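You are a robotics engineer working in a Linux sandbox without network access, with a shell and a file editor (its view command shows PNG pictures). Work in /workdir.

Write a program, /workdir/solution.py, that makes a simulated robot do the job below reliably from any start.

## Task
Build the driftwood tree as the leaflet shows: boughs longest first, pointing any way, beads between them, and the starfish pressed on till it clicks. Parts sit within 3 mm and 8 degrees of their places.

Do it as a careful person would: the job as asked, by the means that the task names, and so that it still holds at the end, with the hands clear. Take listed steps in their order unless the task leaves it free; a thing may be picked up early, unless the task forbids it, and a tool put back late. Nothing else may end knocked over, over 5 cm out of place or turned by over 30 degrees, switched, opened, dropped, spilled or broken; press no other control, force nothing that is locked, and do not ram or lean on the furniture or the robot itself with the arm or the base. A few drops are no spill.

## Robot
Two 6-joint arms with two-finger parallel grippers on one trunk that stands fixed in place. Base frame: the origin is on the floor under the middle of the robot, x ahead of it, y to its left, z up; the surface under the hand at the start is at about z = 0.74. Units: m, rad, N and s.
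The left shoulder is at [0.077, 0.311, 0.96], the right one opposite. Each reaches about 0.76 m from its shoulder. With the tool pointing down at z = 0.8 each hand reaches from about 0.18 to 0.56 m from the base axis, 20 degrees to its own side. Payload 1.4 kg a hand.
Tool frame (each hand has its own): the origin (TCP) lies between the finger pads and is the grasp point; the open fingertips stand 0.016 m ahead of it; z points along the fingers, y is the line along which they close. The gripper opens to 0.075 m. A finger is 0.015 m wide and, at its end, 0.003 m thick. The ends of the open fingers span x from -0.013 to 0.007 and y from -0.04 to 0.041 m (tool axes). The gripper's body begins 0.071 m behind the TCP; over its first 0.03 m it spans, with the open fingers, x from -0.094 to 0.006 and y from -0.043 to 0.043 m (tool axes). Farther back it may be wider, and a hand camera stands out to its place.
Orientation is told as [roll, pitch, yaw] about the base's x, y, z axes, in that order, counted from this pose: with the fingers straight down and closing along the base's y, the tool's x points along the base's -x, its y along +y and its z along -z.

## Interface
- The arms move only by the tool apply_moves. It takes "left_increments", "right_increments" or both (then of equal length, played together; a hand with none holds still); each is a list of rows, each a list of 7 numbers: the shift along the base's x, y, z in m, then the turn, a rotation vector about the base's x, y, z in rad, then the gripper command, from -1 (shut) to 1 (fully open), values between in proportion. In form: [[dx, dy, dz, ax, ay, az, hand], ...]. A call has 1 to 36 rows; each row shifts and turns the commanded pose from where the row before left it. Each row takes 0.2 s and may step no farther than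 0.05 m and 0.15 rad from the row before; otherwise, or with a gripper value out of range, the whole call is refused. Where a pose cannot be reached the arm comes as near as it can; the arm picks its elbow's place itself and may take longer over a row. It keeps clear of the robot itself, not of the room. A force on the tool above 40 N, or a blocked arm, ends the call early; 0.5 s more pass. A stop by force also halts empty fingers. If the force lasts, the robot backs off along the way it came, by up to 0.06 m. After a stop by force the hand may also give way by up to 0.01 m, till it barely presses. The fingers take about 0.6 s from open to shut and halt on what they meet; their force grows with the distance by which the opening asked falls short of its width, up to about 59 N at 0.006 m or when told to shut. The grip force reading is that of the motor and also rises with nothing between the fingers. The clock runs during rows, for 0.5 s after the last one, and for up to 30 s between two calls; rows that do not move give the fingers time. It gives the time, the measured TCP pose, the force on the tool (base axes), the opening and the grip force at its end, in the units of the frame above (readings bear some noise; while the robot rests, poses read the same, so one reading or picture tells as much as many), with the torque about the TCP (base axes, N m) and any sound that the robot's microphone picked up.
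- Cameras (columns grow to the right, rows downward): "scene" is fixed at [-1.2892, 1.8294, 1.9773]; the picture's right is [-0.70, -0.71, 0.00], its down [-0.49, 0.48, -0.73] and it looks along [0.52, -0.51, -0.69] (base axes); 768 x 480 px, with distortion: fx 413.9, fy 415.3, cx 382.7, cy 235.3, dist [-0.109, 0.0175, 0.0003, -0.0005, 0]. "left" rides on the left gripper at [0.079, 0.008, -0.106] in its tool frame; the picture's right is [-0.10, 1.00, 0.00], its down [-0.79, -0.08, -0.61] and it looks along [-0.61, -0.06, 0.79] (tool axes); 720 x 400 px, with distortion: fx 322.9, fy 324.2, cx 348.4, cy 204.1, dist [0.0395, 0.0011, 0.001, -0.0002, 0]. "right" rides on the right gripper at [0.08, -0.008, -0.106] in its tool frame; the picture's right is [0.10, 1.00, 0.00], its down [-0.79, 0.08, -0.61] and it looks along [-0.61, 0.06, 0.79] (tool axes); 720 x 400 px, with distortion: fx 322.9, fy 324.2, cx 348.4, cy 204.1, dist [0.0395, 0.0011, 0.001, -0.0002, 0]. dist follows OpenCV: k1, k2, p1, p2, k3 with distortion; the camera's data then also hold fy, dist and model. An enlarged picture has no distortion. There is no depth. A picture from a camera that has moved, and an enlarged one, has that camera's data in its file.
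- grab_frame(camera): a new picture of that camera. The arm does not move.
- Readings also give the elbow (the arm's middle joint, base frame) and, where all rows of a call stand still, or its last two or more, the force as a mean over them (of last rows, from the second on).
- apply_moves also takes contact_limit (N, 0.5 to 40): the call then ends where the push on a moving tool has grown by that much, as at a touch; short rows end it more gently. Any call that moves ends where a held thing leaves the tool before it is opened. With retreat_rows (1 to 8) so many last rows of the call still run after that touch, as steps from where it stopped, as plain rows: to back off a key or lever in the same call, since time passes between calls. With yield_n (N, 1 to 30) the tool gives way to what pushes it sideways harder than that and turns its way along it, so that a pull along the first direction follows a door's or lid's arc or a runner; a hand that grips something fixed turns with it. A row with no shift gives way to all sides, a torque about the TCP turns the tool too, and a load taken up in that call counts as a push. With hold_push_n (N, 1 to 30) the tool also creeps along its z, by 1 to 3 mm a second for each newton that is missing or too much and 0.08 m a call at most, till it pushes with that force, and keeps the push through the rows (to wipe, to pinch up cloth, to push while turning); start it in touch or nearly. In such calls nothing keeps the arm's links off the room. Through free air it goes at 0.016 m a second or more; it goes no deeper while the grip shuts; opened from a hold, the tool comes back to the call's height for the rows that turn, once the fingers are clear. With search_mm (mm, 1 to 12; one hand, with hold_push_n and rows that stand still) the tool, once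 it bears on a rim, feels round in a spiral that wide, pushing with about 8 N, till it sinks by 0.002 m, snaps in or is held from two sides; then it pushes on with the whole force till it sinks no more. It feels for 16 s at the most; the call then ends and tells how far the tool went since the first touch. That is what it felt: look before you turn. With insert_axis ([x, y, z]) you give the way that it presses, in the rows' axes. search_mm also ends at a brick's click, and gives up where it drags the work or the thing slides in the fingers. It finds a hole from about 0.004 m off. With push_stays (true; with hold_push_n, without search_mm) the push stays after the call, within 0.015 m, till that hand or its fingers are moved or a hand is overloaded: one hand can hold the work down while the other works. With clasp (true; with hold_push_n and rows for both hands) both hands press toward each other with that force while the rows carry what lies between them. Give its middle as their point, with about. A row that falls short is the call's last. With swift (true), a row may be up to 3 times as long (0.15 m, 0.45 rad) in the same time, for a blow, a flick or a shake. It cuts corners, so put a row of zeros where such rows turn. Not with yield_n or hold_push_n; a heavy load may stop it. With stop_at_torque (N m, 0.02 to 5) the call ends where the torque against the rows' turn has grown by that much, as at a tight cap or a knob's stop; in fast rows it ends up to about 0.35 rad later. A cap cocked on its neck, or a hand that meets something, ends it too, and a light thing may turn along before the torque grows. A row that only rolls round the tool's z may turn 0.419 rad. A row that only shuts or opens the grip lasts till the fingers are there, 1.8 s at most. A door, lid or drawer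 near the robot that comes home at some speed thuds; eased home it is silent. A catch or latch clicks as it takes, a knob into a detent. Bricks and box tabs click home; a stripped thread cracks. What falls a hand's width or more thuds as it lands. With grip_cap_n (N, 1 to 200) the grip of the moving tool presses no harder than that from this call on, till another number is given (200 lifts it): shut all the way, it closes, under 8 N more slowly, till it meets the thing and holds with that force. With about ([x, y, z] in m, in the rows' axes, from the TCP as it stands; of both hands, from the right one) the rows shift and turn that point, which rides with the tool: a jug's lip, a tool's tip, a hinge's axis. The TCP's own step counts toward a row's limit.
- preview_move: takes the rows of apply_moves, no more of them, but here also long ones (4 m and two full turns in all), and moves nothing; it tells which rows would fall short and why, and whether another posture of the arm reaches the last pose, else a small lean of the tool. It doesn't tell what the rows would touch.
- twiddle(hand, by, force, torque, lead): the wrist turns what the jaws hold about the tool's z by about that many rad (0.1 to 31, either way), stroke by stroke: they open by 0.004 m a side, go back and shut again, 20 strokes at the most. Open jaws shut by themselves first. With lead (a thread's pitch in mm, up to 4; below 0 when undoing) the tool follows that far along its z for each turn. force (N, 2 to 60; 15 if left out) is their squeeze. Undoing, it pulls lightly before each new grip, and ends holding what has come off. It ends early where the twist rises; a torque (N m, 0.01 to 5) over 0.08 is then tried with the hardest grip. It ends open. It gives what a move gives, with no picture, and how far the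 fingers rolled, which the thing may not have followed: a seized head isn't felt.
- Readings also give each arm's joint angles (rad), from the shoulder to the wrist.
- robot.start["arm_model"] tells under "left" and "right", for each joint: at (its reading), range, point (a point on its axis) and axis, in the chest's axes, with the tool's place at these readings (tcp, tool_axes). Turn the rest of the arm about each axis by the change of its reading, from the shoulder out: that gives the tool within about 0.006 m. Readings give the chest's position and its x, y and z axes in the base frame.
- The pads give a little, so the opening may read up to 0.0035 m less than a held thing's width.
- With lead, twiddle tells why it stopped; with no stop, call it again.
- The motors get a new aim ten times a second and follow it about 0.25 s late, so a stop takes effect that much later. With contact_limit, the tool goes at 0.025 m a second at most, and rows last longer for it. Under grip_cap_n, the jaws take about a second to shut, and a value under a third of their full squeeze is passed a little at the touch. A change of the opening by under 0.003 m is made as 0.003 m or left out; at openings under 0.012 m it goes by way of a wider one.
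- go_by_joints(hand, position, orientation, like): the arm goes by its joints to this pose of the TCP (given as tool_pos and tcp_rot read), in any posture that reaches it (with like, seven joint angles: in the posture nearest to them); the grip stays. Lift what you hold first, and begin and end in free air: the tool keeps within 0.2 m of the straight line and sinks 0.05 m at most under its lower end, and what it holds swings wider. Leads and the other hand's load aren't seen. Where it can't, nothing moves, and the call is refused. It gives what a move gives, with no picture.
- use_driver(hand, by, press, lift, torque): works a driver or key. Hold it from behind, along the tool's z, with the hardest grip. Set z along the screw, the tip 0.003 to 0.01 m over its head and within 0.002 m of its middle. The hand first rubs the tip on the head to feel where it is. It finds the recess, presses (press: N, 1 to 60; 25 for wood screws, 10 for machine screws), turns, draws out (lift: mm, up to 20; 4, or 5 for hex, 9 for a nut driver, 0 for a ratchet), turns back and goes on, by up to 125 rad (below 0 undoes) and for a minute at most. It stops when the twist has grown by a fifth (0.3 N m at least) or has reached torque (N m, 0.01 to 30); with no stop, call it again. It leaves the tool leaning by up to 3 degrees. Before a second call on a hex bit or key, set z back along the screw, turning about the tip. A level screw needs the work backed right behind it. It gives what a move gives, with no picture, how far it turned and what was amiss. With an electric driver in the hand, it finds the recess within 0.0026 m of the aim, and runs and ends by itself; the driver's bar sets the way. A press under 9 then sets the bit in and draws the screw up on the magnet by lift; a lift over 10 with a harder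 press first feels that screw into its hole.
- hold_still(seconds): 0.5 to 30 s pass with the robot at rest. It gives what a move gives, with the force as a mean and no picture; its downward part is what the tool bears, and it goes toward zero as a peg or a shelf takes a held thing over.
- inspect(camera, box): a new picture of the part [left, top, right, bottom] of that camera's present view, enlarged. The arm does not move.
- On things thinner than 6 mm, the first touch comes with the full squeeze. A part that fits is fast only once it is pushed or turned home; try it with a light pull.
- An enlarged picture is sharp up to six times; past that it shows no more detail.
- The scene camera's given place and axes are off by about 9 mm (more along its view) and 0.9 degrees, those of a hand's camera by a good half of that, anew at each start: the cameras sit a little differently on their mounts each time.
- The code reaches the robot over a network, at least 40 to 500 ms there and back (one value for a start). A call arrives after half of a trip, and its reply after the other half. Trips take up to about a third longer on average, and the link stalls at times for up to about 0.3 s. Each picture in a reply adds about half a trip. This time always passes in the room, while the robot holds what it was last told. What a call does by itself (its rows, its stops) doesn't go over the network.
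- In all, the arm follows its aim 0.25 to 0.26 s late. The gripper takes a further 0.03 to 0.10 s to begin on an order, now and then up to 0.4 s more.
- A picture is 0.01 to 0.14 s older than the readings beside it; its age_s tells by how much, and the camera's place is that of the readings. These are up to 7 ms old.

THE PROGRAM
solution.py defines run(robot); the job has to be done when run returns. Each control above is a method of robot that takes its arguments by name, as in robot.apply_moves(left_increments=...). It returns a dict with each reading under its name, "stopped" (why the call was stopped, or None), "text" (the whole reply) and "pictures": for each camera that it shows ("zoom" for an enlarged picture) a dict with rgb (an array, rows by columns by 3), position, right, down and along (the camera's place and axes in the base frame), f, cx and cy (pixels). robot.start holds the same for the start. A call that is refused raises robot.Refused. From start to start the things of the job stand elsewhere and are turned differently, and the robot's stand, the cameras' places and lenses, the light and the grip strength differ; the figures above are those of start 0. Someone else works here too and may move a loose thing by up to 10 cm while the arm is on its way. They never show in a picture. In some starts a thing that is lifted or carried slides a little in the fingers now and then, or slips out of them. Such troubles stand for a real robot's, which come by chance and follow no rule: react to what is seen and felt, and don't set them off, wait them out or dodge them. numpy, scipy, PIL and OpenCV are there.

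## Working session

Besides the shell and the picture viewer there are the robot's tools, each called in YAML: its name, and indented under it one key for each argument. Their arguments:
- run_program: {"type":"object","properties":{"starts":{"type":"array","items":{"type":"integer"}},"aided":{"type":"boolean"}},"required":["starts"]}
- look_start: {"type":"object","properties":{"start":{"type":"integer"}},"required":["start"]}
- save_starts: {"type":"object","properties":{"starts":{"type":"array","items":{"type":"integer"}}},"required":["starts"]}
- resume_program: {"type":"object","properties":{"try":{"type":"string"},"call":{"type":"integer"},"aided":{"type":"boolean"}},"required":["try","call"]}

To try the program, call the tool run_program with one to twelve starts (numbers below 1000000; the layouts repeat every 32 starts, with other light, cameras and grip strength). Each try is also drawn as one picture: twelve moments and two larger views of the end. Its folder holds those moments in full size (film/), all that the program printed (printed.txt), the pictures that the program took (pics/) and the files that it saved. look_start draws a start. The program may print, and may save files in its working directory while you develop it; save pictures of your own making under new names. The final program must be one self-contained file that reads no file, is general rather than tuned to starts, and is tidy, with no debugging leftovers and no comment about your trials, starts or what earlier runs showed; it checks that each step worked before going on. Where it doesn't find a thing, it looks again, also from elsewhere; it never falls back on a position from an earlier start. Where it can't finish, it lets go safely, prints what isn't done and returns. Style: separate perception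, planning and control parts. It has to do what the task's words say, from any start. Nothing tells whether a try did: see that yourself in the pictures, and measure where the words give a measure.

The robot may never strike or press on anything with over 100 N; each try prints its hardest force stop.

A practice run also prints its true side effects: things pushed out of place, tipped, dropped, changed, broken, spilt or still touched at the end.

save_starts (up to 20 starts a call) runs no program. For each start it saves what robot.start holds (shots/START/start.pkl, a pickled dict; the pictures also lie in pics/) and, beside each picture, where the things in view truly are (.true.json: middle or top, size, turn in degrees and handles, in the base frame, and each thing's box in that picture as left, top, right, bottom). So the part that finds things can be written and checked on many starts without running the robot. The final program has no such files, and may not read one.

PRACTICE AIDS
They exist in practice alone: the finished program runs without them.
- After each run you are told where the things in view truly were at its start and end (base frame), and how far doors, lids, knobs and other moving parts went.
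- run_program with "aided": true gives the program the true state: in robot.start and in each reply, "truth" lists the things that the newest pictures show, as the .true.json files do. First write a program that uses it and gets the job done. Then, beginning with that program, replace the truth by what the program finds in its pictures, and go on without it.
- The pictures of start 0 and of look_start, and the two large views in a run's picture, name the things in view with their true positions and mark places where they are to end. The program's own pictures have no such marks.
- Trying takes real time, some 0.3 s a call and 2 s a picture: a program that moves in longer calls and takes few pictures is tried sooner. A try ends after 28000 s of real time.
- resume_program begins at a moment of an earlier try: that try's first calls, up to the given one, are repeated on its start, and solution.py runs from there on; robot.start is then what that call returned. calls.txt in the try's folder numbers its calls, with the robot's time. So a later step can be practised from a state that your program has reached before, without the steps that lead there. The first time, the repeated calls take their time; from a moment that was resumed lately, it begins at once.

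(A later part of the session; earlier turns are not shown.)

```bash
cd /workdir; cat src/a_base.py src/f_moves.py
```

```text
"""Builds the driftwood tree with a two-armed robot.

One hand takes a part and threads it on the rod while the other hand's camera watches from the side.
A part that cannot be taken to the rod as it lies is first laid down elsewhere.
Sections: constants, geometry, perception, planning, control, the job. Units: m, rad, N.
"""
import functools
import itertools
from dataclasses import dataclass, field

import cv2
import numpy as np
from scipy import ndimage, optimize
from scipy.spatial.transform import Rotation

# ======================================================================================
# Constants: the kit as its leaflet lists it, and the hand
# ======================================================================================

DEG = np.pi / 180
UP = np.array([0.0, 0.0, 1.0])
SIDES = ("left", "right")

WORK_MIDDLE = np.array([0.46, 0.05, 0.75])  # the part of the table that the hands can reach
WORK_HALF = (0.28, 0.65)
TABLE_Z = 0.740
BOARD_Z = 0.748
STONE_Z = 0.770
STONE_RADIUS = 0.074
ROD_TOP = 0.985
ROD_RADIUS = 0.003
ROD_CONE = 0.006
ROD_FLAT = 0.001
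HOLE_RADIUS = 0.0037
BEAD_RADIUS = 0.012
BEAD_HEIGHT = 0.012
BOUGH_WIDTH = 0.024
BOUGH_HEIGHT = 0.014
BOUGH_LENGTHS = (0.200, 0.181, 0.162, 0.143, 0.124, 0.105, 0.086, 0.067)
BEAD_COLOURS = ("teal", "teal", "teal", "green", "green", "white", "white")
ORDER = [kind for colour in (*BEAD_COLOURS, "star") for kind in ("bough", colour)]

# The starfish's frame: its origin is the star's middle, z points away from the socket, x stands on the star's faces.
STAR_RADIUS = 0.0345
STAR_NOTCH = 0.013
STAR_TIP_WIDTH = 0.006
STAR_THICKNESS = 0.005
STAR_GRIP = np.array([0.0, 0.0, -0.010])  # between the two side notches
SOCKET_RADIUS = 0.012
SOCKET_MOUTH = -0.037
SOCKET_SHOULDER = -0.018

FULL_OPENING = 0.075
FINGER_LENGTH = 0.087
FINGERTIP = np.array([0.006, 0.0, 0.016])  # the corner of a finger's end that faces the hand's camera
FINGERTIP_HALF_THICKNESS = 0.0012


class Setback(Exception):
    """A step has not worked."""


# ======================================================================================
# Geometry
# ======================================================================================

def unit(vector):
    return vector / np.linalg.norm(vector, axis=-1, keepdims=True)


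def turn(rotation_vector):
    return cv2.Rodrigues(np.asarray(rotation_vector, float))[0]


def turn_between(start, end):
    """The rotation vector, in the base's axes, that takes the axes `start` to the axes `end`."""
    return Rotation.from_matrix(end @ start.T).as_rotvec()


def wrap(angle, period=2 * np.pi):
    return (angle + period / 2) % period - period / 2


def level(heading):
    """The level unit vector that points this way."""
    return np.array([np.cos(heading), np.sin(heading), 0.0])


def bearing(vector):
    return np.arctan2(vector[1], vector[0])


def angle_about(axis, start, end):
    start, end = start - axis * (axis @ start), end - axis * (axis @ end)
    return np.arctan2(axis @ np.cross(start, end), start @ end)


FINGERS_DOWN = np.diag([-1.0, 1.0, -1.0])


def tool_axes(heading, pitch, roll=0.0):
    """Tool axes with the camera looking along `heading` and the fingers raised forward from straight down."""
    return turn([0, 0, heading]) @ turn([roll, 0, 0]) @ turn([0, -pitch, 0]) @ FINGERS_DOWN


@dataclass(frozen=True)
class Pose:
    p: np.ndarray
    R: np.ndarray

    @staticmethod
    def placing(point, place, axes):
        """The pose with these axes that brings `point` of its own frame to `place`."""
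        return Pose(place - axes @ point, axes)

    def __matmul__(self, other):
        if isinstance(other, Pose):
            return Pose(self @ other.p, self.R @ other.R)
        return np.asarray(other) @ self.R.T + self.p

    def inverse(self):
        return Pose(-self.R.T @ self.p, self.R.T)

    def local(self, points):
        return (np.asarray(points) - self.p) @ self.R

    def shifted(self, shift):
        return Pose(self.p + shift, self.R)

    def way_to(self, goal, step, angle):
        """Evenly spaced poses up to and including `goal`."""
        shift, spin = goal.p - self.p, turn_between(self.R, goal.R)
        count = int(max(np.linalg.norm(shift) / step, np.linalg.norm(spin) / angle)) + 1
        return [Pose(self.p + shift * k, turn(spin * k) @ self.R) for k in np.arange(1, count + 1) / count]


def corners(centre, half):
    """The eight corners of an upright box."""
    return centre + np.array(list(itertools.product((-1, 1), repeat=3))) * half


def block(start, end, radius, bottom, top):
    """An obstacle: all between two heights that lies within `radius` of a level line."""
    return np.array([*start[:2], *end[:2], radius, bottom, top])


def row_of_balls(start, end, radius, spacing):
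    count = int(np.linalg.norm(np.subtract(end, start)) / spacing) + 2
    return np.column_stack([np.linspace(start, end, count), np.full(count, radius)])


def read_pose(reply, side):
    axes = Rotation.from_euler("xyz", reply[side + "_tcp_rot"]).as_matrix() @ FINGERS_DOWN
    return Pose(np.array(reply[side + "_tool_pos"], float), axes)


def picture_pose(picture):
    axes = Rotation.from_matrix(np.column_stack([picture["right"], picture["down"], picture["along"]]))
    return Pose(np.array(picture["position"], float), axes.as_matrix())


class Arm:
    """One arm's kinematics, and the errors that lie between its readings and its true pose."""

    JOINTS = [0, 1, 3, 4, 5, 6]
    MIDDLE = np.array([0.0, 0.3, 1.3, 1.0, np.pi / 2, 0.0])
    LEAST_BEND = 33 * DEG  # of the elbow; the readings of a straighter arm cannot be trusted
    STIFFNESS = np.array([80.0, 80.0, 80.0, 11.0, 11.0, 11.0])  # N m per radian by which a joint lags its aim
    DROOP = 0.016  # of a wrist joint that bears the whole hand; the readings do not show it
    ERROR_SPREAD = np.r_[np.array([0.5, 1.4, 1.4, 2.0, 1.0, 1.5]) * DEG,  # the joints' offsets
                         np.full(3, 0.5 * DEG), 0.006, 0.004, 0.006,  # the camera's turn and shift on its mount
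                         0.004, 0.008, 0.007, 0.007, 0.007, 0.005,  # the joints' gains
                         0.008, 0.004, 0.003, 0.003, 0.01]  # the shoulder's shift and lean

    def __init__(self, start, side):
        model, chest = start["arm_model"][side], np.array(start["chest position"])
        self.side = side
        self.at = np.array(model["at"])[self.JOINTS]
        self.limits = np.array(model["range"])[self.JOINTS]
        self.points = np.array(model["point"])[self.JOINTS] + chest
        self.axes = unit(np.array(model["axis"])[self.JOINTS])
        self.tool = Pose(np.array(model["tcp"]) + chest, Rotation.from_matrix(np.array(model["tool_axes"]).T).as_matrix())
        self.shoulder = self.points[0]
        self.wrist = self.points[5] + self.axes[5] * (self.axes[5] @ (self.points[4] - self.points[5]))
        picture = start["pictures"][side]
        self.told_mount = read_pose(start, side).inverse() @ picture_pose(picture)
        self.lens = np.array([picture["f"], picture["cx"], picture["cy"]])
        self.frame_size = np.array(picture["rgb"].shape[1::-1])
        self.errors = np.zeros(len(self.ERROR_SPREAD))

    @property
    def mount(self):
        return Pose(self.told_mount.p + self.errors[9:12], turn(self.errors[6:9]) @ self.told_mount.R)

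    @property
    def misplacement(self):
        """Takes the arm from where it is told to stand to where it truly does."""
        return Pose.placing(self.shoulder, self.shoulder + self.errors[18:21], turn([*self.errors[21:], 0]))

    def chain(self, joints):
        """The tool's pose and the places of the joints at these joint angles."""
        shift, axes, places = np.zeros(3), np.eye(3), []
        for point, axis, angle in zip(self.points, self.axes, joints - self.at):
            places.append(axes @ point + shift)
            axes = axes @ turn(axis * angle)
            shift = places[-1] - axes @ point
        return Pose(shift, axes) @ self.tool, np.array(places)

    def joints_at(self, pose):
        """The joint angles for this pose of the tool, limits aside; None if it is too far away."""
        motion = pose @ self.tool.inverse()
        change = np.zeros(6)
        wrist = motion @ self.wrist - self.shoulder
        change[0] = angle_about(self.axes[0], self.wrist - self.shoulder, wrist)
        back = turn(-self.axes[0] * change[0])
        wrist, spin, hinge = back @ wrist + self.shoulder, back @ motion.R, self.axes[1]
        sense = np.sign(self.axes[4] @ np.cross(hinge, self.axes[5]))
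        pitch = angle_about(hinge, self.axes[4], sense * np.cross(hinge, spin @ self.axes[5]))
        span = wrist - turn(hinge * pitch) @ (self.wrist - self.points[3]) - self.points[1]
        upper, fore = self.points[2] - self.points[1], self.points[3] - self.points[2]
        cosine = (span @ span - upper @ upper - fore @ fore) / (2 * np.linalg.norm(upper) * np.linalg.norm(fore))
        if abs(cosine) >= 1:
            return None
        change[2] = np.arccos(cosine) - angle_about(hinge, upper, fore)
        change[1] = angle_about(hinge, upper + turn(hinge * change[2]) @ fore, span)
        change[3] = pitch - change[1] - change[2]
        spin = turn(-hinge * pitch) @ spin
        change[4] = angle_about(self.axes[4], self.axes[5], spin @ self.axes[5])
        spin = turn(-self.axes[4] * change[4]) @ spin
        change[5] = angle_about(self.axes[5], self.axes[4], spin @ self.axes[4])
        return wrap(self.at + change)

    def slack(self, pose):
        """How far the nearest joint is from its end when the tool truly has this pose."""
        joints = self.joints_at(self.misplacement.inverse() @ pose)
        if joints is None:
            return -1.0
        joints = joints - self.offsets(joints)
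        return min(np.min(joints - self.limits[:, 0]), np.min(self.limits[:, 1] - joints), joints[2] - self.LEAST_BEND)

    def offsets(self, joints):
        pitch = np.pi - joints[1:4].sum()
        load = np.array([0, 0, 0, np.sin(pitch) * np.sin(joints[4]), np.cos(pitch) * np.cos(joints[4]), 0])
        return self.errors[:6] + self.errors[12:18] * (joints - self.MIDDLE) + self.DROOP * load

    def lag_under(self, joints, force):
        """By how much the joints have to be aimed past their places for the tool to push with this force."""
        levers = np.array([self.chain(joints + change)[0].p - self.chain(joints)[0].p for change in 1e-4 * np.eye(6)]) / 1e-4
        return levers @ force / self.STIFFNESS

    def _offset(self, pose, joints, offsets):
        return self.chain(joints + offsets)[0] @ self.chain(joints)[0].inverse() @ pose

    def true_pose(self, reading, joints):
        return self.misplacement @ self._offset(reading, joints, self.offsets(joints))

    def reading_at(self, pose):
        """What the arm reads when the tool truly has this pose."""
        pose = self.misplacement.inverse() @ pose
        joints = self.joints_at(pose)
        return pose if joints is None else self._offset(pose, joints, -self.offsets(joints - self.offsets(joints)))

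    def aimed(self, target, heading, elevation, distance, below=16 * DEG):
        """The tool pose whose camera looks down on `target`, which shows `below` its line of sight."""
        sight = self.mount.R[:, 2]
        pitch = np.pi / 2 - elevation - np.arctan2(-sight[0], sight[2]) + below
        place = target - distance * (level(heading) * np.cos(elevation) - UP * np.sin(elevation))
        return Pose.placing(self.mount.p, place, tool_axes(heading, pitch))


# ======================================================================================
# Planning: grasps, and ways down the rod
# ======================================================================================

APPROACH = 0.06  # how far above its grasp a hand takes its last look
FLOOR_GAP = 0.0018
HOVER = 0.011  # the gap between a part and the rod's tip while they are lined up
ENTRY = 0.018  # how far a part goes down from the tip to be safely on the rod
STAR_SEAT = 0.018  # how deep the rod goes into the socket


@dataclass
class Plan:
    arm: Arm
    grasp: Pose  # the tool's pose in the part's frame
    goal: Pose  # the part's pose on the rod or, if it has to be laid down first, on the table
    on_rod: bool


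def approach_opening(part):
    return 0.056 if part.kind == "star" else 0.044


ROLL = [0.5]  # DEV


def star_grasp(part, pitch, sense=1):
    """The fingers stand in the two side notches; with sense 1 the socket is on the camera's side."""
    roll = np.arcsin(part.pose.R[2, 1])
    axes = turn([0, 0, roll * ROLL[0]]) @ turn([0, pitch * sense, 0]) @ np.array([[0, 0, -1], [0, -sense, 0], [-sense, 0, 0.0]])
    grasp = Pose.placing(np.array([-0.002, 0, FINGERTIP[2] - 0.009]), STAR_GRIP, axes)
    tips = (part.pose @ grasp) @ np.array([[x, y, FINGERTIP[2]] for x in (-0.006, 0.006) for y in (-0.028, 0.028)])
    return grasp.shifted(-axes[:, 2] * max(part.floor + FLOOR_GAP / 3 - tips[:, 2].min(), 0))


def grasps(part, arm):
    """The tool's poses in the part's frame, each with a cost."""
    if part.kind == "star":
        return ([(abs(pitch + 4) / 15, star_grasp(part, pitch * DEG)) for pitch in (0, -8, -16, 8, 16, 24)]
                + [(3 + abs(pitch) / 15, star_grasp(part, pitch * DEG, -1)) for pitch in (0, -12, 12, -24, 24)])
    pitches = [(abs(pitch - 37) / 8, pitch * DEG) for pitch in (37, 41, 32, 26, 18, 8)]
    if part.kind == "bough":
        ways = [(offset / 0.025, heading, offset) for heading in (0, np.pi)
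                for offset in (0.004, 0.02, 0.032, 0.043, 0.054, 0.064) if offset < part.length / 2 - 0.017]
    else:
        ahead = bearing(part.pose.p - arm.shoulder) - bearing(part.pose.R[:, 0])
        ways = [(abs(swing) / 30, ahead + swing * DEG, 0.001) for swing in range(-75, 76, 15)]
    return [(cost + more, Pose.placing(FINGERTIP, -level(heading) * offset + UP * (FLOOR_GAP - part.height), tool_axes(heading, pitch)))
            for cost, heading, offset in ways for more, pitch in pitches]


def is_free(shape, pose, blocks, margin=0.006):
    return (shape.arm.slack(pose) > 3 * DEG and clearance(shape.at(pose, shape.body), blocks) > margin
            and clearance(shape.at(pose, shape.fingers), blocks) > -0.0005)


def facing(tool):
    """The heading along which a hand looks."""
    return bearing(np.cross(tool.R[:, 1], UP))


def before_grasp(tool):
    return tool.shifted(UP * APPROACH - level(facing(tool)) * 0.015)


def can_reach(arm, part, pose, grasp, blocks):
    """Whether the hand can come down on this grasp of a part that lies at `pose`."""
    shape, tool = Shape(arm, approach_opening(part) + 0.002), pose @ grasp
    return all(is_free(shape, each, blocks) for each in (tool, before_grasp(tool), tool.shifted(UP * 0.025)))


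def free_fall(arm, part, grasp, goal, bench, blocks):
    """How far above its seat a part has to be let go, because the gripper's body comes down on the rod."""
    shape = Shape(arm, 2 * BEAD_RADIUS + 0.012)
    start = bench.tip[2] + 2 * HOVER + part.height - goal.p[2]
    lowest = np.inf
    for rise in np.linspace(start, 0, int(start / 0.006) + 2):
        if not is_free(shape, (goal @ grasp).shifted(UP * rise), blocks, 0.008):
            break
        lowest = rise
    return lowest


def seats(arm, part, grasp, bench):
    """The part's poses on the rod, the easiest first."""
    height = bench.tip[2] - STAR_SEAT if part.kind == "star" else bench.seat + 0.003
    ahead = bearing(bench.tip - arm.shoulder) - facing(grasp)
    return [Pose(bench.rod(height + part.height), turn(UP * (ahead + swing * DEG))) for swing in (0, -12, 12, -24, 24, -36, 36)]


def grasp_options(arms, part, bench):
    """The arms and grasps that might take a part, the easiest first."""
    options = []
    for arm in arms:
        stretch = sum(np.linalg.norm((place - arm.shoulder)[:2]) for place in (part.pose.p, bench.tip))
        if np.linalg.norm((part.pose.p - arm.shoulder)[:2]) < 0.76:
            options += [(stretch / 0.1 + cost, arm, grasp) for cost, grasp in grasps(part, arm)]
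    return [option[1:] for option in sorted(options, key=lambda option: option[0])]


def plan_mounting(arms, part, bench, blocks):
    """A plan by which one hand takes the part as it lies and leaves it on the rod."""
    fall = max(bench.tip[2] - 0.08 - bench.seat, 0) if part.kind in BEAD_COLOURS else 0.0
    for arm, grasp in grasp_options(arms, part, bench):
        if (part.kind != "star" or grasp.R[2, 0] < 0) and can_reach(arm, part, part.pose, grasp, blocks):
            for goal in seats(arm, part, grasp, bench):
                if free_fall(arm, part, grasp, goal, bench, blocks) <= fall:
                    return Plan(arm, grasp, goal, True)
    return None


def resting_places(part, bench, blocks):
    """The part as it would lie at free places on the bare table before the stand, or where another part has lain."""
    turns = [0.0] if part.kind in BEAD_COLOURS else np.array([0, -1, 1, -2, 2, -3, 3, -4, 4, -5, 5, 6]) * 30 * DEG
    spots = [(np.array([bench.tip[0] - back, bench.tip[1] + aside, TABLE_Z]), heading, True)
             for heading in turns for back in (0.155, 0.19) for aside in (-0.07, -0.14, 0.0, 0.07, -0.21, 0.14)]
    spots += [(place, heading + flip, False) for place, heading in bench.vacated for flip in (0, np.pi) if part.kind != "star"]
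    for place, heading, bare in spots:
        pose = lying_star(place + UP * 0.0105, heading, 14 * DEG) if part.kind == "star" else Pose(place + UP * part.height, turn(UP * heading))
        laid = Part(part.kind, pose, place[2], part.length)
        balls = laid.balls()
        balls = np.column_stack([(pose @ balls[:, :3])[:, :2], np.full(len(balls), BOARD_Z + 0.03), balls[:, 3]])
        back, aside = (bench.tip - balls[:, :3])[:, :2].T
        on_table = np.all((back < 0.235) & ((back > 0.125) | (abs(aside) < 0.08)))
        if (on_table or not bare) and clearance(balls, [each + [0, 0, 0, 0, 0, 0, 0.03 * (each[6] > TABLE_Z)] for each in blocks]) > 0.018:
            yield laid


def can_lay(arm, part, grasp, laid, blocks):
    return can_reach(arm, part, laid.pose.shifted(UP * 0.004), grasp, blocks)


def plan_relay(arms, part, bench, blocks):
    """A plan by which a hand lays the part down so that it can then be taken to the rod."""
    takers = list(itertools.islice((option for option in grasp_options(arms, part, bench)
                                    if can_reach(option[0], part, part.pose, option[1], blocks)), 24))
    for laid in resting_places(part, bench, blocks):
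        taker = next(((arm, grasp) for arm, grasp in takers if can_lay(arm, part, grasp, laid, blocks)), None)
        if taker and plan_mounting(arms, laid, bench, blocks):
            return Plan(*taker, laid.pose, False)
    return None
```

```bash
cd /workdir; cat src/g_control.py src/i_job.py
```

```text
# ======================================================================================
# Control
# ======================================================================================

GENTLE, BRISK = 0.002, 0.007  # by how much one row's step may differ from the step before
STILL = np.zeros(6)


def eased(poses, pace):
    """Poses along the same way, one for each row, whose steps grow and shrink smoothly."""
    shifts = [b.p - a.p for a, b in zip(poses, poses[1:])]
    spins = [turn_between(a.R, b.R) for a, b in zip(poses, poses[1:])]
    ends = np.cumsum([0] + [max(np.linalg.norm(shift), 0.25 * np.linalg.norm(spin), 1e-6) for shift, spin in zip(shifts, spins)])
    count = int(np.pi * max(np.sqrt(ends[-1] / 2 / pace), ends[-1] / 0.07)) + 1
    stations = np.interp(ends[-1] * (1 - np.cos(np.arange(1, count + 1) * np.pi / count)) / 2, ends, np.arange(len(ends)))
    pieces = np.minimum(stations.astype(int), len(shifts) - 1)
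    return [Pose(poses[i].p + shifts[i] * share, turn(spins[i] * share) @ poses[i].R) for i, share in zip(pieces, stations - pieces)]


class Hand:
    """Moves one arm, works its fingers and takes its camera's pictures. Poses are true poses."""

    def __init__(self, robot, side):
        self.robot, self.side = robot, side
        self.arm = Arm(robot.start, side)
        self.other = None
        self.grip = 1.0
        self.part = None
        self.held = None  # the pose of that part in the tool's frame
        self._note(robot.start)

    def _note(self, reply):
        self.reply, self.reading = reply, read_pose(reply, self.side)
        self.joints = np.array(reply[self.side + "_joint angles"])[Arm.JOINTS]
        self.opening = reply[self.side + "_gripper_width"]
        self.force = np.array(reply[self.side + "_contact_force"])

    @property
    def pose(self):
        return self.arm.true_pose(self.reading, self.joints)

    @property
    def shape(self):
        if self.part is None:
            return Shape(self.arm, self.opening)
        balls = self.part.balls()
        return Shape(self.arm, self.opening, [np.column_stack([self.held @ balls[:, :3], balls[:, 3]])])

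    @property
    def mouth(self):
        """The lower end of the held part's hole, in the tool's frame."""
        return self.held @ (-UP * self.part.height)

    @property
    def emptied(self):
        """Whether the fingers have lost the part that they had."""
        return self.part is not None and self.opening < 0.006

    def play(self, steps, **options):
        """Plays shifts and turns. Tells whether they ran to their end."""
        for first in range(0, len(steps), 36):
            rows = [[*map(float, step), float(self.grip)] for step in steps[first:first + 36]]
            reply = self.robot.apply_moves(**{self.side + "_increments": rows}, **options)
            self._note(reply)
            self.other._note(reply)
            for hand in (self, self.other):
                if hand.emptied:
                    raise Setback(f"the {hand.part.kind} has slipped out of the {hand.side} hand")
            if reply["stopped"]:
                return False
        return True

    def follow(self, *legs, pace=GENTLE, **options):
        """Goes through the poses of each leg, and comes softly to rest at its end."""
        start = self.pose
        here, steps = self.arm.reading_at(start), []
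        for leg in legs:
            for pose in eased([start, *leg], pace):
                for there in here.way_to(self.arm.reading_at(pose), 0.048, 0.145):
                    steps.append(np.r_[there.p - here.p, turn_between(here.R, there.R)])
                    here = there
            start = leg[-1]
        return self.play(steps + [STILL] * (1 if pace <= GENTLE else 3), **options)

    def move(self, goal, **options):
        return self.follow([goal], **options)

    def arrive(self, goal, tolerance, tries=4, **options):
        """Moves to `goal`, and takes up what the soft joints have left of the way."""
        for _ in range(tries):
            near = abs(goal.p - self.pose.p) < tolerance
            if near.all() and np.linalg.norm(turn_between(self.pose.R, goal.R)) < 1.2 * DEG:
                return
            if not self.move(goal.shifted(UP * (self.pose.p - goal.p) * near), **options):
                raise Setback(f"the {self.side} hand was stopped: {self.reply['stopped']}")

    def bear_down(self, anchor, before, after):
        """Goes from one downward push to another. The joints give way under it, so they are aimed past their places,
        and what the tool has strayed sideways or turned from the reading `anchor` is taken up."""
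        aims = [self.arm.chain(self.joints + self.arm.lag_under(self.joints, -UP * force))[0] for force in (before, after)]
        step = np.r_[aims[1].p - aims[0].p + (anchor.p - self.reading.p) * [1, 1, 0],
                     turn_between(aims[0].R, aims[1].R) + turn_between(self.reading.R, anchor.R)]
        count = int(abs(after - before)) + 1
        return self.play([step / count] * count + [STILL] * 2)

    def open(self, opening):
        self.part, self.grip = None, np.clip(2 * opening / FULL_OPENING - 1, -1, 1)
        self.play([STILL] * 2)

    def close_on(self, part, force):
        self.grip = -1.0
        self.play([STILL] * 2, grip_cap_n=force)
        self.part, self.held = part, self.pose.inverse() @ part.pose

    def look(self, points=None):
        """A picture that takes in these points, or all that the camera sees."""
        low, high = np.zeros(2), self.arm.frame_size
        if points is not None:
            local = (self.pose @ self.arm.mount).local(points)
            pixels = local[:, :2] / np.maximum(local[:, 2:], 0.02) * self.arm.lens[0] + self.arm.lens[1:]
            low = np.clip(pixels.min(0), 0, self.arm.frame_size - [120, 66])
            high = np.clip(pixels.max(0), low + [120, 66], self.arm.frame_size)
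        reply = self.robot.inspect(camera=self.side, box=[int(edge) for edge in (*low, *high)])
        view = View(reply["pictures"]["zoom"], self.arm, self.joints, self.opening)
        self.reading = view.reading
        return view


class Crew:
    """Takes the two hands through free air, one at a time."""

    def __init__(self, robot, bench):
        self.bench = bench
        self.hands = left, right = [Hand(robot, side) for side in SIDES]
        left.other, right.other = right, left
        self.arms = [hand.arm for hand in self.hands]

    def hand_of(self, arm):
        return self.hands[self.arms.index(arm)]

    def nearest_first(self, place):
        """The hands that are free."""
        return sorted((hand for hand in self.hands if hand.part is None), key=lambda hand: np.linalg.norm(place - hand.arm.shoulder))

    def _travel(self, hand, goal):
        """Tells whether there was a free way."""
        blocks = hand.other.shape.blocks(hand.other.pose, 0.02)
        if clearance(hand.shape.at(goal), blocks) < 0.025:
            return False
        legs = plan_route(hand.shape, hand.pose, goal, blocks + self.bench.blocks(rod_margin=0.02))
        if legs and not hand.follow(*legs, pace=BRISK / 2 if hand.part else BRISK):
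            raise Setback(f"the {hand.side} arm was stopped: {hand.reply['stopped']}")
        return bool(legs)

    def reach(self, hand, goal):
        """Takes a hand to `goal` if there is a way. The other one makes room if it has to and is free."""
        return self._travel(hand, goal) or (hand.other.part is None and self._travel(hand.other, rest_pose(hand.other.side))
                                            and self._travel(hand, goal))

    def go(self, hand, goal):
        if not self.reach(hand, goal):
            raise Setback(f"the {hand.side} hand has no free way")

    def park(self, hand):
        if np.linalg.norm(hand.pose.p - rest_pose(hand.side).p) > 0.02:
            self.go(hand, rest_pose(hand.side))

    def look_at(self, hand, target, half, heading, elevation, distance):
        """A view of the box round `target`; None if the hand cannot get to a place for it."""
        blocks = self.bench.blocks(rod_margin=0.02) + (hand.other.shape.blocks(hand.other.pose, 0.04) if hand.other.part else [])
        pose = viewpoint(hand.arm, target, heading, elevation, distance, blocks)
        if pose is None or not self.reach(hand, pose):
            return None
        return hand.look(corners(target, half))


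# ======================================================================================
# The job
# ======================================================================================

TRIES = 10  # for each part


class Builder:
    def __init__(self, robot):
        self.bench = Bench()
        self.crew = Crew(robot, self.bench)
        self.scout = Scout(self.crew)
        self.last_seen = WORK_MIDDLE  # where a part that has gone missing was last

    # ---- choosing a part ----

    def choose(self):
        """The next part, and a plan for it."""
        bench, arms = self.bench, self.crew.arms
        for part in bench.wanted():
            if not part.certain:
                self.scout.examine(part)
        if not bench.wanted() and not self.scout.search(self.last_seen, bench.wanted):
            raise Setback(f"the next {bench.next_kind} is not to be found")
        for planner, part in itertools.product((plan_mounting, plan_relay), bench.wanted()):
            plan = planner(arms, part, bench, bench.blocks(part))
            if plan:
                return part, plan
        for other in [other for other in bench.parts if np.linalg.norm(other.pose.p - part.pose.p) < 0.12]:
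            self.scout.examine(other)
        raise Setback(f"the {part.kind} cannot be taken as it lies")

    # ---- taking it, and laying it down ----

    def confirm(self, part, view):
        self.last_seen = part.pose.p
        if not self.scout.sight(part, view):
            part.certain = False
            raise Setback(f"the {part.kind} is not where it was")

    def take(self, hand, part, grasp):
        bench = self.bench
        hand.open(approach_opening(part))
        part.marks = []
        self.confirm(part, self.scout.look_down_on(hand, part, facing(part.pose @ grasp)))
        self.crew.go(hand, before_grasp(part.pose @ grasp))
        self.confirm(part, hand.look(corners(part.pose.p, [0.045, 0.045, 0.008])))
        if part not in bench.wanted() or not can_reach(hand.arm, part, part.pose, grasp, shrunk(bench.blocks(part), 0.002)):
            raise Setback(f"the {part.kind} does not lie as it seemed")
        tool = part.pose @ grasp
        part.certain = False
        hand.arrive(tool.shifted(UP * 0.022), np.array([0.0015, 0.0015, 0.006]), 3)
        hand.arrive(tool, 0.001, 3, contact_limit=8)
        hand.close_on(part, 60 if part.kind == "bough" else 20)
        hand.held = Pose(hand.held.p * [1, 0, 1], hand.held.R)
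        if not 0.016 < hand.opening < (0.042 if part.kind == "star" else 0.03):
            hand.open(approach_opening(part))
            raise Setback(f"the fingers have missed the {part.kind}")
        bench.parts.remove(part)
        if part.kind == "bough":
            bench.vacated.append((part.pose.p - UP * part.height, bearing(part.pose.R[:, 0])))
        hand.move(hand.pose.shifted(UP * APPROACH))

    def lay_down(self, hand, goal):
        part, tool = hand.part, goal @ hand.held.inverse()
        self.crew.go(hand, tool.shifted(UP * APPROACH))
        hand.arrive(tool.shifted(UP * 0.015), np.array([0.003, 0.003, 0.006]), 2)
        hand.move(tool.shifted(-UP * 0.002), contact_limit=5)
        part.pose, part.floor = goal, goal.p[2] - part.height
        self.bench.parts.append(part)
        hand.open(approach_opening(part))
        hand.move(before_grasp(hand.pose))

    # ---- on the rod ----

    def line_up(self, hand, axes):
        """Moves the held part till its hole is just over the rod's tip. Gives the tool's pose at which the two would meet."""
        tip = self.bench.tip
        for attempt in range(6):
            views = self.scout.gauge(hand)
            offset = hand.pose @ hand.mouth - tip
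            L('offset', offset * 1e3); tr()  # DEV
            meeting = Pose.placing(hand.mouth, tip, axes)
            if np.linalg.norm(offset[:2]) < 0.0013 + 0.0002 * attempt and 0.002 < offset[2] < 2 * HOVER:
                return meeting
            hand.arrive(meeting.shifted(UP * HOVER), np.array([0.0007, 0.0007, 0.004]), 2)
        raise Setback(f"the {hand.part.kind} cannot be lined up with the rod")

    @staticmethod
    def lower(hand, goal):
        """Tells whether the hand has got down to `goal`. If not, it no longer pushes."""
        ran = hand.move(goal, contact_limit=6, pace=GENTLE / 2)
        lag = hand.pose.p - goal.p
        L('lower', lag * 1e3)  # DEV
        if ran and np.linalg.norm(lag) > 0.009:
            hand.move(hand.pose.shifted(UP * lag[2]))
        return np.linalg.norm(lag) <= 0.009

    def thread(self, hand, goal):
        bench, part, grasp = self.bench, hand.part, hand.held.inverse()
        meeting = Pose.placing(hand.mouth, bench.tip, (goal @ grasp).R)
        fall = free_fall(hand.arm, part, grasp, goal, bench, bench.blocks())
        self.crew.go(hand, meeting.shifted(UP * 3 * HOVER))
        for _ in range(2):
            hand.arrive(meeting.shifted(UP * 1.5 * HOVER), np.array([0.002, 0.002, 0.004]), 2)
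            meeting = self.line_up(hand, meeting.R)
            if self.lower(hand, meeting.shifted(-UP * ENTRY)):
                break
        else:
            hand.arrive(meeting.shifted(UP * 2 * HOVER), 0.004)
            raise Setback(f"the {part.kind} does not go on the rod")
        self.crew.park(hand.other)
        depth = bench.tip[2] - (goal.p[2] - part.height) - fall
        for stage in np.linspace(ENTRY, depth, max(int((depth - ENTRY) / 0.04 + 1.95), 0))[1:]:
            if not self.lower(hand, meeting.shifted(-UP * stage)):
                break
        self.let_go(hand)

    def is_on_rod(self, hand):
        mouth = hand.pose @ hand.mouth
        return np.linalg.norm((mouth - self.bench.tip)[:2]) < 0.02 and mouth[2] < self.bench.tip[2] - 0.006

    def let_go(self, hand):
        """Opens the fingers, and sees whether what they had has become a part of the tree or where else it is."""
        bench, part, pose = self.bench, hand.part, hand.pose @ hand.held
        near_rod = np.linalg.norm((pose.p - bench.tip)[:2]) < 0.03
        hand.open(approach_opening(part))
        hand.move(hand.pose.shifted(UP * 0.015 - level(facing(hand.pose)) * 0.04 * near_rod))
        self.last_seen, part.pose = pose.p, Pose(bench.rod(bench.seat + part.height), turn(UP * bearing(pose.R[:, 0])))
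        if near_rod:
            bench.tree.append(part)
            top = self.scout.stack_top(hand, bench.seat)
            L('stack', len(bench.tree), top and round((top - bench.seat) * 1e3, 1)); tr()  # DEV
            if top is not None and top > bench.seat - part.height / 2:
                return
            bench.tree.pop()
        count = sum(other.kind == part.kind for other in bench.parts)
        self.scout.search(pose.p, lambda: sum(other.kind == part.kind for other in bench.parts) > count)

    # ---- the whole ----

    def recover(self):
        """Frees the hands after a setback."""
        for hand in self.crew.hands:
            if hand.part and (hand.emptied or self.is_on_rod(hand)):
                self.let_go(hand)
            elif hand.part:
                self.lay_down(hand, hand.part.pose)
            elif hand.pose.p[2] < BOARD_Z + APPROACH:
                hand.move(hand.pose.shifted(UP * APPROACH))

    def add_part(self):
        count = len(self.bench.tree)
        for _ in range(TRIES):
            try:
                self.recover()
                if len(self.bench.tree) == count:
                    part, plan = self.choose()
                    L('plan', count, part.kind, '%.3f' % part.length, part.pose.p, plan.arm.side, plan.on_rod, plan.grasp.p)  # DEV
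                    hand = self.crew.hand_of(plan.arm)
                    self.take(hand, part, plan.grasp)
                    (self.thread if plan.on_rod else self.lay_down)(hand, plan.goal)
            except Setback as setback:
                print(f"Part {count + 1}: {setback}.")
                L('SETBACK', setback)  # DEV
            if len(self.bench.tree) > count:
                return
        raise Setback(f"part {count + 1}, the {ORDER[count]}, could not be put on")
```

```bash
cd /workdir; cat src/h_scout.py src/d_bench.py
```

```text
# ======================================================================================
# Looking about
# ======================================================================================

def outward(hand):
    return 1 if hand.side == "left" else -1


def ahead_of(hand, place):
    return bearing(place - hand.arm.shoulder)


class Scout:
    """Takes the hands' cameras to where they show what has to be known, and keeps the bench up to date."""

    def __init__(self, crew):
        self.crew, self.bench = crew, crew.bench

    def survey(self):
        """Looks over the table with both hands, and learns the arms' errors from what they see."""
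        bench, calibration = self.bench, Calibration(self.crew.arms)
        for hand in self.crew.hands:
            views = self._overview(hand)
            calibration.fit_mount(hand.arm, views)
            for view in views:
                calibration.add(view)
        stone = find_stone(list(calibration.marks))
        if stone is None:
            raise Setback("the stand is not to be seen")
        bench.tip = np.array([*stone[:2], ROD_TOP])
        for hand in self.crew.hands:
            self._survey_side(hand, calibration)
        calibration.fit(calibration.arms, ((0.014, 0.06), (0.006, 0.0)))
        if len(calibration.rod_tips) < 2:
            raise Setback("the rod is not to be seen")
        bench.tip = crossing(calibration.rod_tips)
        star = find_star([view for view in calibration.marks if view.f < 1000])
        bench.parts = [] if star is None else [Part("star", star, floor_under(star))]
        for view, marks in sorted(calibration.marks.items(), key=lambda item: -item[0].f):
            bench.note(view, marks)
        for part in bench.parts[star is not None:]:
            part.find_floor()
        bench.parts = [part for part in bench.parts if part.kind == "star" or len(part.marks) > 1 and part.floor <= BOARD_Z]

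    @staticmethod
    def _overview(hand):
        sense, views = outward(hand), []
        for x, y, z, heading, pitch in ((0.25, 0.33, 1.02, 22, 6), (0.25, 0.22, 1.02, 0, 4), (0.28, 0.25, 1.05, -28, 14),
                                        (0.31, 0.3, 1.05, -4, 24), (0.27, 0.38, 1.03, 5, 12)):
            goal = Pose(np.array([x, sense * y, z]), tool_axes(sense * heading * DEG, pitch * DEG))
            hand.follow(joint_way(hand.arm, hand.pose, goal), pace=BRISK)
            views.append(hand.look())
        return views

    def _survey_side(self, hand, calibration):
        sense, bench = outward(hand), self.bench
        places = [mark.place() for marks in calibration.marks.values() for mark in marks]
        own, opposite = (np.median([place for place in places if way * (place - bench.tip)[1] > 0]
                                   or [np.array([bench.tip[0], bench.tip[1] + way * 0.22, BOARD_Z])], 0) for way in (sense, -sense))
        for x, y, heading, elevation, distance in ((-0.05, 0, 0, 70, 0.29), (0.03, 0.04, -25, 52, 0.27), (0.06, 0, 0, 50, 0.24),
                                                   (0.03, -0.03, 28, 50, 0.27), (-0.02, 0, 0, 30, 0.22), (-0.07, -0.1, -35, 50, 0.27)):
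            calibration.add(self.crew.look_at(hand, own + [x, sense * y, 0], [0.12, 0.16, 0.005], sense * heading * DEG, elevation * DEG, distance))
        calibration.fit([hand.arm], ((0.014, 0.06), (0.008, 0.02)))
        stone = find_stone([view for view in calibration.marks if view.arm is hand.arm])
        if stone is not None:
            bench.tip = np.array([*stone[:2], ROD_TOP])
        target = opposite + [-0.03, sense * 0.04, 0]
        for elevation, distance in ((52, 0.27), (32, 0.22)):
            calibration.add(self.crew.look_at(hand, target, [0.11, 0.13, 0.005], ahead_of(hand, target), elevation * DEG, distance))
        for swing, elevation in ((-45, 22), (-30, -22), (25, -22)):
            view = self.crew.look_at(hand, bench.tip, [0.045] * 3, ahead_of(hand, bench.tip) + sense * swing * DEG, elevation * DEG, 0.24)
            pixel = view and find_rod_tip(view, bench.tip, 0.035, 0.025)
            if pixel is not None:
                calibration.rod_tips.append(Mark(view, pixel, "rod"))
        calibration.fit([hand.arm], ((0.01, 0.03), (0.008, 0.0)))
        self.crew.park(hand)

    # ---- loose parts ----

    def sight(self, part, view):
        """Updates a part from a close view, and tells whether that shows it."""
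        if view is not None and part.kind == "star":
            return part.refit(view)
        return view is not None and part in self.bench.note(view, find_marks(view, part.pose.p, (0.14, 0.14)))

    def look_down_on(self, hand, part, heading, elevation=58 * DEG):
        half = part.length / 2 + 0.03 if part.kind == "bough" else 0.06
        return self.crew.look_at(hand, part.pose.p, [half, half, 0.005], heading, elevation, 0.2)

    def examine(self, part):
        """Looks at a part from several sides till its place is certain, and forgets it if it is not there."""
        for hand in self.crew.nearest_first(part.pose.p):
            views = (self.look_down_on(hand, part, ahead_of(hand, part.pose.p) + swing * DEG, elevation * DEG)
                     for swing, elevation in ((0, 58), (-30, 36), (30, 36), (-65, 40), (65, 40)))
            (self._place_star if part.kind == "star" else self._place_hole)(part, views)
            if part.certain:
                return
        self.bench.parts.remove(part)

    @staticmethod
    def _place_star(part, views):
        pose = find_star(list(itertools.islice(filter(None, views), 3)), part.pose.p, (0.07, 0.07))
        part.certain = pose is not None
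        if part.certain:
            part.pose, part.floor = pose, floor_under(pose)

    def _place_hole(self, part, views):
        part.marks = []
        for count, view in enumerate(views, 1):
            self.sight(part, view)
            part.find_floor()
            if count >= 3 and part.certain or count >= 2 and not part.marks:
                return

    def search(self, hint, found):
        """Looks over the table from `hint` outward till `found` tells that it is enough."""
        grid = [WORK_MIDDLE + [x, y, 0] for x in (-0.15, 0.0, 0.15) for y in np.arange(-3, 4) * 0.17]
        spots = [np.array([*hint[:2], BOARD_Z])] + sorted(grid, key=lambda spot: np.linalg.norm((spot - hint)[:2]))
        tours = [(index + 4 * rank, spot, rank) for index, spot in enumerate(spots) for rank in (0, 1, 2)]
        for _, spot, rank in sorted(tours, key=lambda tour: tour[0]):
            hands = self.crew.nearest_first(spot)
            hand = hands[-1] if rank == 1 and np.linalg.norm((spot - hands[-1].arm.shoulder)[:2]) < 0.68 else hands[0]
            heading = ahead_of(hand, spot) + outward(hand) * (0, -20, 35)[rank] * DEG
            view = self.crew.look_at(hand, spot, [0.13, 0.15, 0.005], heading, (62, 50, 45)[rank] * DEG, 0.26)
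            if view is None:
                continue
            shown = self.bench.note(view, find_marks(view, spot, (0.2, 0.22)))
            star = find_star([view], spot, (0.2, 0.22)) if self.bench.next_kind == "star" else None
            if star is not None:
                shown.append(Part("star", star, floor_under(star)))
                self.bench.parts.append(shown[-1])
            for part in shown:
                if not part.certain:
                    self.examine(part)
            if found():
                return True
        return False

    # ---- the rod ----

    def stack_top(self, hand, expected):
        """The height at which the bare rod begins, sought near `expected`; None if no view shows the rod."""
        tip = self.bench.tip
        low = min(expected + 0.008, tip[2] - ROD_CONE - 0.008)
        high = min(expected + 0.04, tip[2] - ROD_CONE)
        grain = bearing([part for part in self.bench.tree if part.kind == "bough"][-1].pose.R[:, 0])
        ways = [(eye, ahead_of(eye, tip) + swing * DEG) for eye in (hand, hand.other) for swing in (0, 25, -25, 45, -45)]
        for eye, heading in sorted(ways, key=lambda way: abs(np.sin(way[1] - grain)) < 0.55):
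            view = self.crew.look_at(eye, self.bench.rod(expected + 0.005), [0.025, 0.025, 0.035], heading, 28 * DEG, 0.22)
            sight = view and RodSight(view, tip, low, high, 0.012)
            if sight and sight.found:
                return sight.foot(expected - 0.028)
        return None

    def _gauge(self, hand, swing):
        """A view of the rod's tip and of the hole over it, taken from below by the other hand, and what it measures:
        directions, and how far along them the hole is from where it is thought to be."""
        tip, watcher = self.bench.tip, hand.other
        blocks = self.bench.blocks(rod_margin=0.02) + hand.shape.blocks(hand.pose, 0.05)
        post = viewpoint(watcher.arm, tip, facing(hand.pose) - outward(watcher) * swing, -22 * DEG, 0.24, blocks)
        if post is None or not (np.linalg.norm(post.p - watcher.pose.p) < 0.02 or self.crew.reach(watcher, post)):
            return None, []
        way = hand.pose @ hand.mouth - tip
        view = watcher.look(np.vstack([corners(tip, [0.025] * 3), corners(hand.pose @ hand.held.p, [hand.part.height] * 3)]))
        tip_pixel = find_rod_tip(view, tip, 0.02, np.clip(tip[2] - self.bench.seat - 0.02, 0.006, 0.02))
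        if tip_pixel is None:
            return view, []
        seen_tip = view.on_plane(tip_pixel, tip, view.rays(tip_pixel))
        pixel = find_slanted_hole(view, seen_tip + way, 0.016)
        if pixel is None:
            return view, []
        right = unit(np.cross(view.rays(pixel), UP))
        measures = [(axis, axis @ (view.camera.p - seen_tip - way)) for axis in (right, 0.6 * np.cross(right, view.rays(pixel)))]
        _V[-1]['dots']=[(pixel,(0,0,255)),(tip_pixel,(255,0,0))]; L('  gauge',watcher.side,'hd %.0f'%(bearing(view.rays(pixel))/DEG),'tip off',((seen_tip-tip)*1e3).round(1),'way',(way*1e3).round(1),'m %.1f %.1f'%(measures[0][1]*1e3,measures[1][1]*1e3/.6))  # DEV
        return view, measures

    def gauge(self, hand):
        """Learns from two sides where the hole of the part that hovers over the rod is."""
        views, measures, present = [], [], abs(wrap(facing(hand.other.pose) - facing(hand.pose)))
        for swing in sorted((105 * DEG, 45 * DEG), key=lambda swing: abs(swing - present)) + [135 * DEG, 75 * DEG, 20 * DEG]:
            view, new = self._gauge(hand, swing)
            for earlier, other in zip(views, measures):
                error = solve_offset(other + new)
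                if error is not None:
                    hand.held = hand.held.shifted(error @ hand.pose.R)
                    return earlier, view
            views.append(view)
            measures.append(new)
        raise Setback(f"the {hand.part.kind}'s hole and the rod are not to be seen together")


# ======================================================================================
# Perception: what lies where
# ======================================================================================

def floor_under(star):
    """The height of what a starfish with this pose lies on; the higher one where it lies across a board's edge."""
    socket = star @ np.array([SOCKET_RADIUS * level(angle) + UP * (SOCKET_SHOULDER - 0.002) for angle in np.arange(12) * 30 * DEG])
    arms = star @ np.insert(star_outline(0)[0], 0, 0, 1)
    height = max(socket[:, 2].min(), arms[:, 2].min() - STAR_THICKNESS / 2)
    return TABLE_Z if height < TABLE_Z + 0.0035 else BOARD_Z if height < BOARD_Z + 0.005 else height


@dataclass(eq=False)
class Part:
    """A loose part. For a bead or a bough, its frame has its origin at the top of the hole, and x along the bough."""
    kind: str
    pose: Pose
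    floor: float = BOARD_Z
    length: float = 0.03
    certain: bool = False  # whether it has been seen well enough to know what it lies on
    marks: list = field(default_factory=list)
    reaches: list = field(default_factory=list)

    @property
    def height(self):
        """From its origin down to where it bears on the part below it."""
        return -SOCKET_MOUTH if self.kind == "star" else height_of(self.kind)

    def miss(self, mark):
        """How far a mark's line of sight passes from this part's hole."""
        return np.linalg.norm(np.cross(mark.view.rays(mark.pixel), self.pose.p - mark.view.camera.p))

    def find_floor(self):
        """Tells from where its marks cross what the part lies on, if they cross at a good angle."""
        slopes = np.array([ray[:2] / ray[2] for mark in self.marks for ray in [mark.view.rays(mark.pixel)]]).reshape(-1, 2)
        self.certain = len(slopes) > 1 and np.linalg.norm(slopes[:, None] - slopes, axis=2).max() > 0.8
        if self.certain:
            self.floor = crossing(self.marks)[2] - self.height
            self.floor = TABLE_Z if self.floor < (TABLE_Z + BOARD_Z) / 2 else BOARD_Z if self.floor < BOARD_Z + 0.0045 else self.floor
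            self.locate()

    def locate(self):
        """Sets the part where its marks meet the height of its top."""
        place = crossing(self.marks, self.floor + self.height)
        heading = bearing(self.pose.R[:, 0])
        if self.kind == "bough":
            heading += wrap(bough_heading([mark.view for mark in self.marks], place) - heading, np.pi)
        self.pose = Pose(place, turn(UP * heading))

    def refit(self, view):
        """Tells whether a close view shows the starfish where it was, and then refines its pose."""
        seen, score = StarFit([view]).settle(self.pose)
        miss = np.linalg.norm(np.cross(unit(seen.p - view.camera.p), self.pose.p - view.camera.p))
        L('  refit %.2f miss %.1f' % (score, miss * 1e3))  # DEV
        if score < STAR_SHOWN or miss > 0.005:
            return False
        self.pose = self.pose.shifted(view.on_plane(view.project(seen @ STAR_GRIP), self.pose @ STAR_GRIP) - self.pose @ STAR_GRIP)
        return True

    def balls(self):
        if self.kind == "star":
            arms = [row_of_balls(np.zeros(3), 0.03 * np.array([0, np.sin(angle), np.cos(angle)]), 0.006, 0.01)
                    for angle in np.arange(5) * 72 * DEG]
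            return np.vstack(arms + [[0, 0, (SOCKET_MOUTH + SOCKET_SHOULDER) / 2, 0.014]])
        half = self.length / 2 - 0.012 if self.kind == "bough" else 0.0
        return row_of_balls([-half, 0, -self.height / 2], [half, 0, -self.height / 2], 0.013, 0.015)

    def blocks(self):
        if self.kind == "star":
            return [block(place, place, ball[3], 0, place[2] + ball[3] - 0.002) for ball in self.balls() for place in [self.pose @ ball[:3]]]
        half, radius = (self.length / 2 - 0.014, 0.016) if self.kind == "bough" else (0.0, BEAD_RADIUS)
        return [block(self.pose @ [-half, 0, 0], self.pose @ [half, 0, 0], radius, self.pose.p[2] - self.height, self.pose.p[2])]


class Bench:
    """The stand, the parts on its rod, and the loose parts."""

    def __init__(self):
        self.tip = None  # of the rod
        self.tree = []
        self.parts = []
        self.vacated = []  # where boughs have lain, and their headings

    def rod(self, height):
        return np.array([*self.tip[:2], height])

    @property
    def seat(self):
        """The height on which the next part comes to rest."""
        return STONE_Z + sum(part.height for part in self.tree)

    @property
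    def next_kind(self):
        return ORDER[len(self.tree)]

    def blocks(self, without=None, rod_margin=0.0):
        leaflet = self.tip[0] + 0.3
        fixed = [block([0.03, -0.33], [0.03, 0.33], 0.1, 0.0, 0.86),
                 block(self.tip, self.tip, 2.0, 0, TABLE_Z - 0.003),
                 block(self.tip, self.tip, STONE_RADIUS, 0, STONE_Z),
                 block(self.tip, self.tip, ROD_RADIUS + rod_margin, 0, self.tip[2] + rod_margin),
                 block([leaflet, -1], [leaflet, 1], 0.1, 0, 0.95)]
        return fixed + [each for part in self.parts + self.tree if part is not without for each in part.blocks()]

    def _misleading(self, mark):
        """Whether this mark lies on the stand or on the starfish's socket."""
        places = [*np.linspace(self.rod(STONE_Z - 0.005), self.rod(self.seat + 0.005), 40),
                  *(part.pose @ (UP * z) for part in self.parts if part.kind == "star" for z in (SOCKET_MOUTH, SOCKET_SHOULDER))]
        return np.linalg.norm(np.cross(mark.view.rays(mark.pixel), np.array(places) - mark.view.camera.p), axis=1).min() < 0.014

    def note(self, view, marks):
        """Takes in what a view shows, and gives the parts that it shows."""
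        shown = []
        for mark in marks:
            if self._misleading(mark):
                continue
            alike = [part for part in self.parts if part.kind == mark.kind and part not in shown and part.miss(mark) < 0.018]
            part = min(alike, key=lambda each: each.miss(mark), default=None)
            if part is None:
                part = Part(mark.kind, Pose(mark.place(), np.eye(3)))
                self.parts.append(part)
            part.marks = part.marks[-11:] + [mark]
            part.locate()
            shown.append(part)
        beads = [part.pose.p for part in self.parts if part.kind in BEAD_COLOURS]
        for part in shown:
            if part.kind == "bough" and view.grain(part.pose.p) < 0.002:
                part.reaches += bough_reaches(view, part.pose.p, bearing(part.pose.R[:, 0]), beads)
        return shown

    def sort_boughs(self):
        """Gives each bough the length, of those that are still wanted, that suits its measured reaches."""
        boughs = [part for part in self.parts if part.kind == "bough" and part.reaches]
        lengths = np.array(BOUGH_LENGTHS[sum(part.kind == "bough" for part in self.tree):])
        misfits = np.array([(np.minimum(abs(2 * np.array(part.reaches)[:, None] - lengths), 0.018) - 0.012).sum(0)
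                            for part in boughs]).reshape(len(boughs), len(lengths))
        for part in boughs:
            part.length = 2 * np.median(part.reaches)
        pairs = {lengths[j]: boughs[i] for i, j in zip(*optimize.linear_sum_assignment(np.minimum(misfits, 0))) if misfits[i, j] < 0}
        for length, part in pairs.items():
            part.length = length
        return pairs

    def wanted(self):
        """The loose parts that will do as the next one."""
        if self.next_kind == "bough":
            return [part for length, part in self.sort_boughs().items() if length == BOUGH_LENGTHS[len(self.tree) // 2]]
        return [part for part in self.parts if part.kind == self.next_kind]
```

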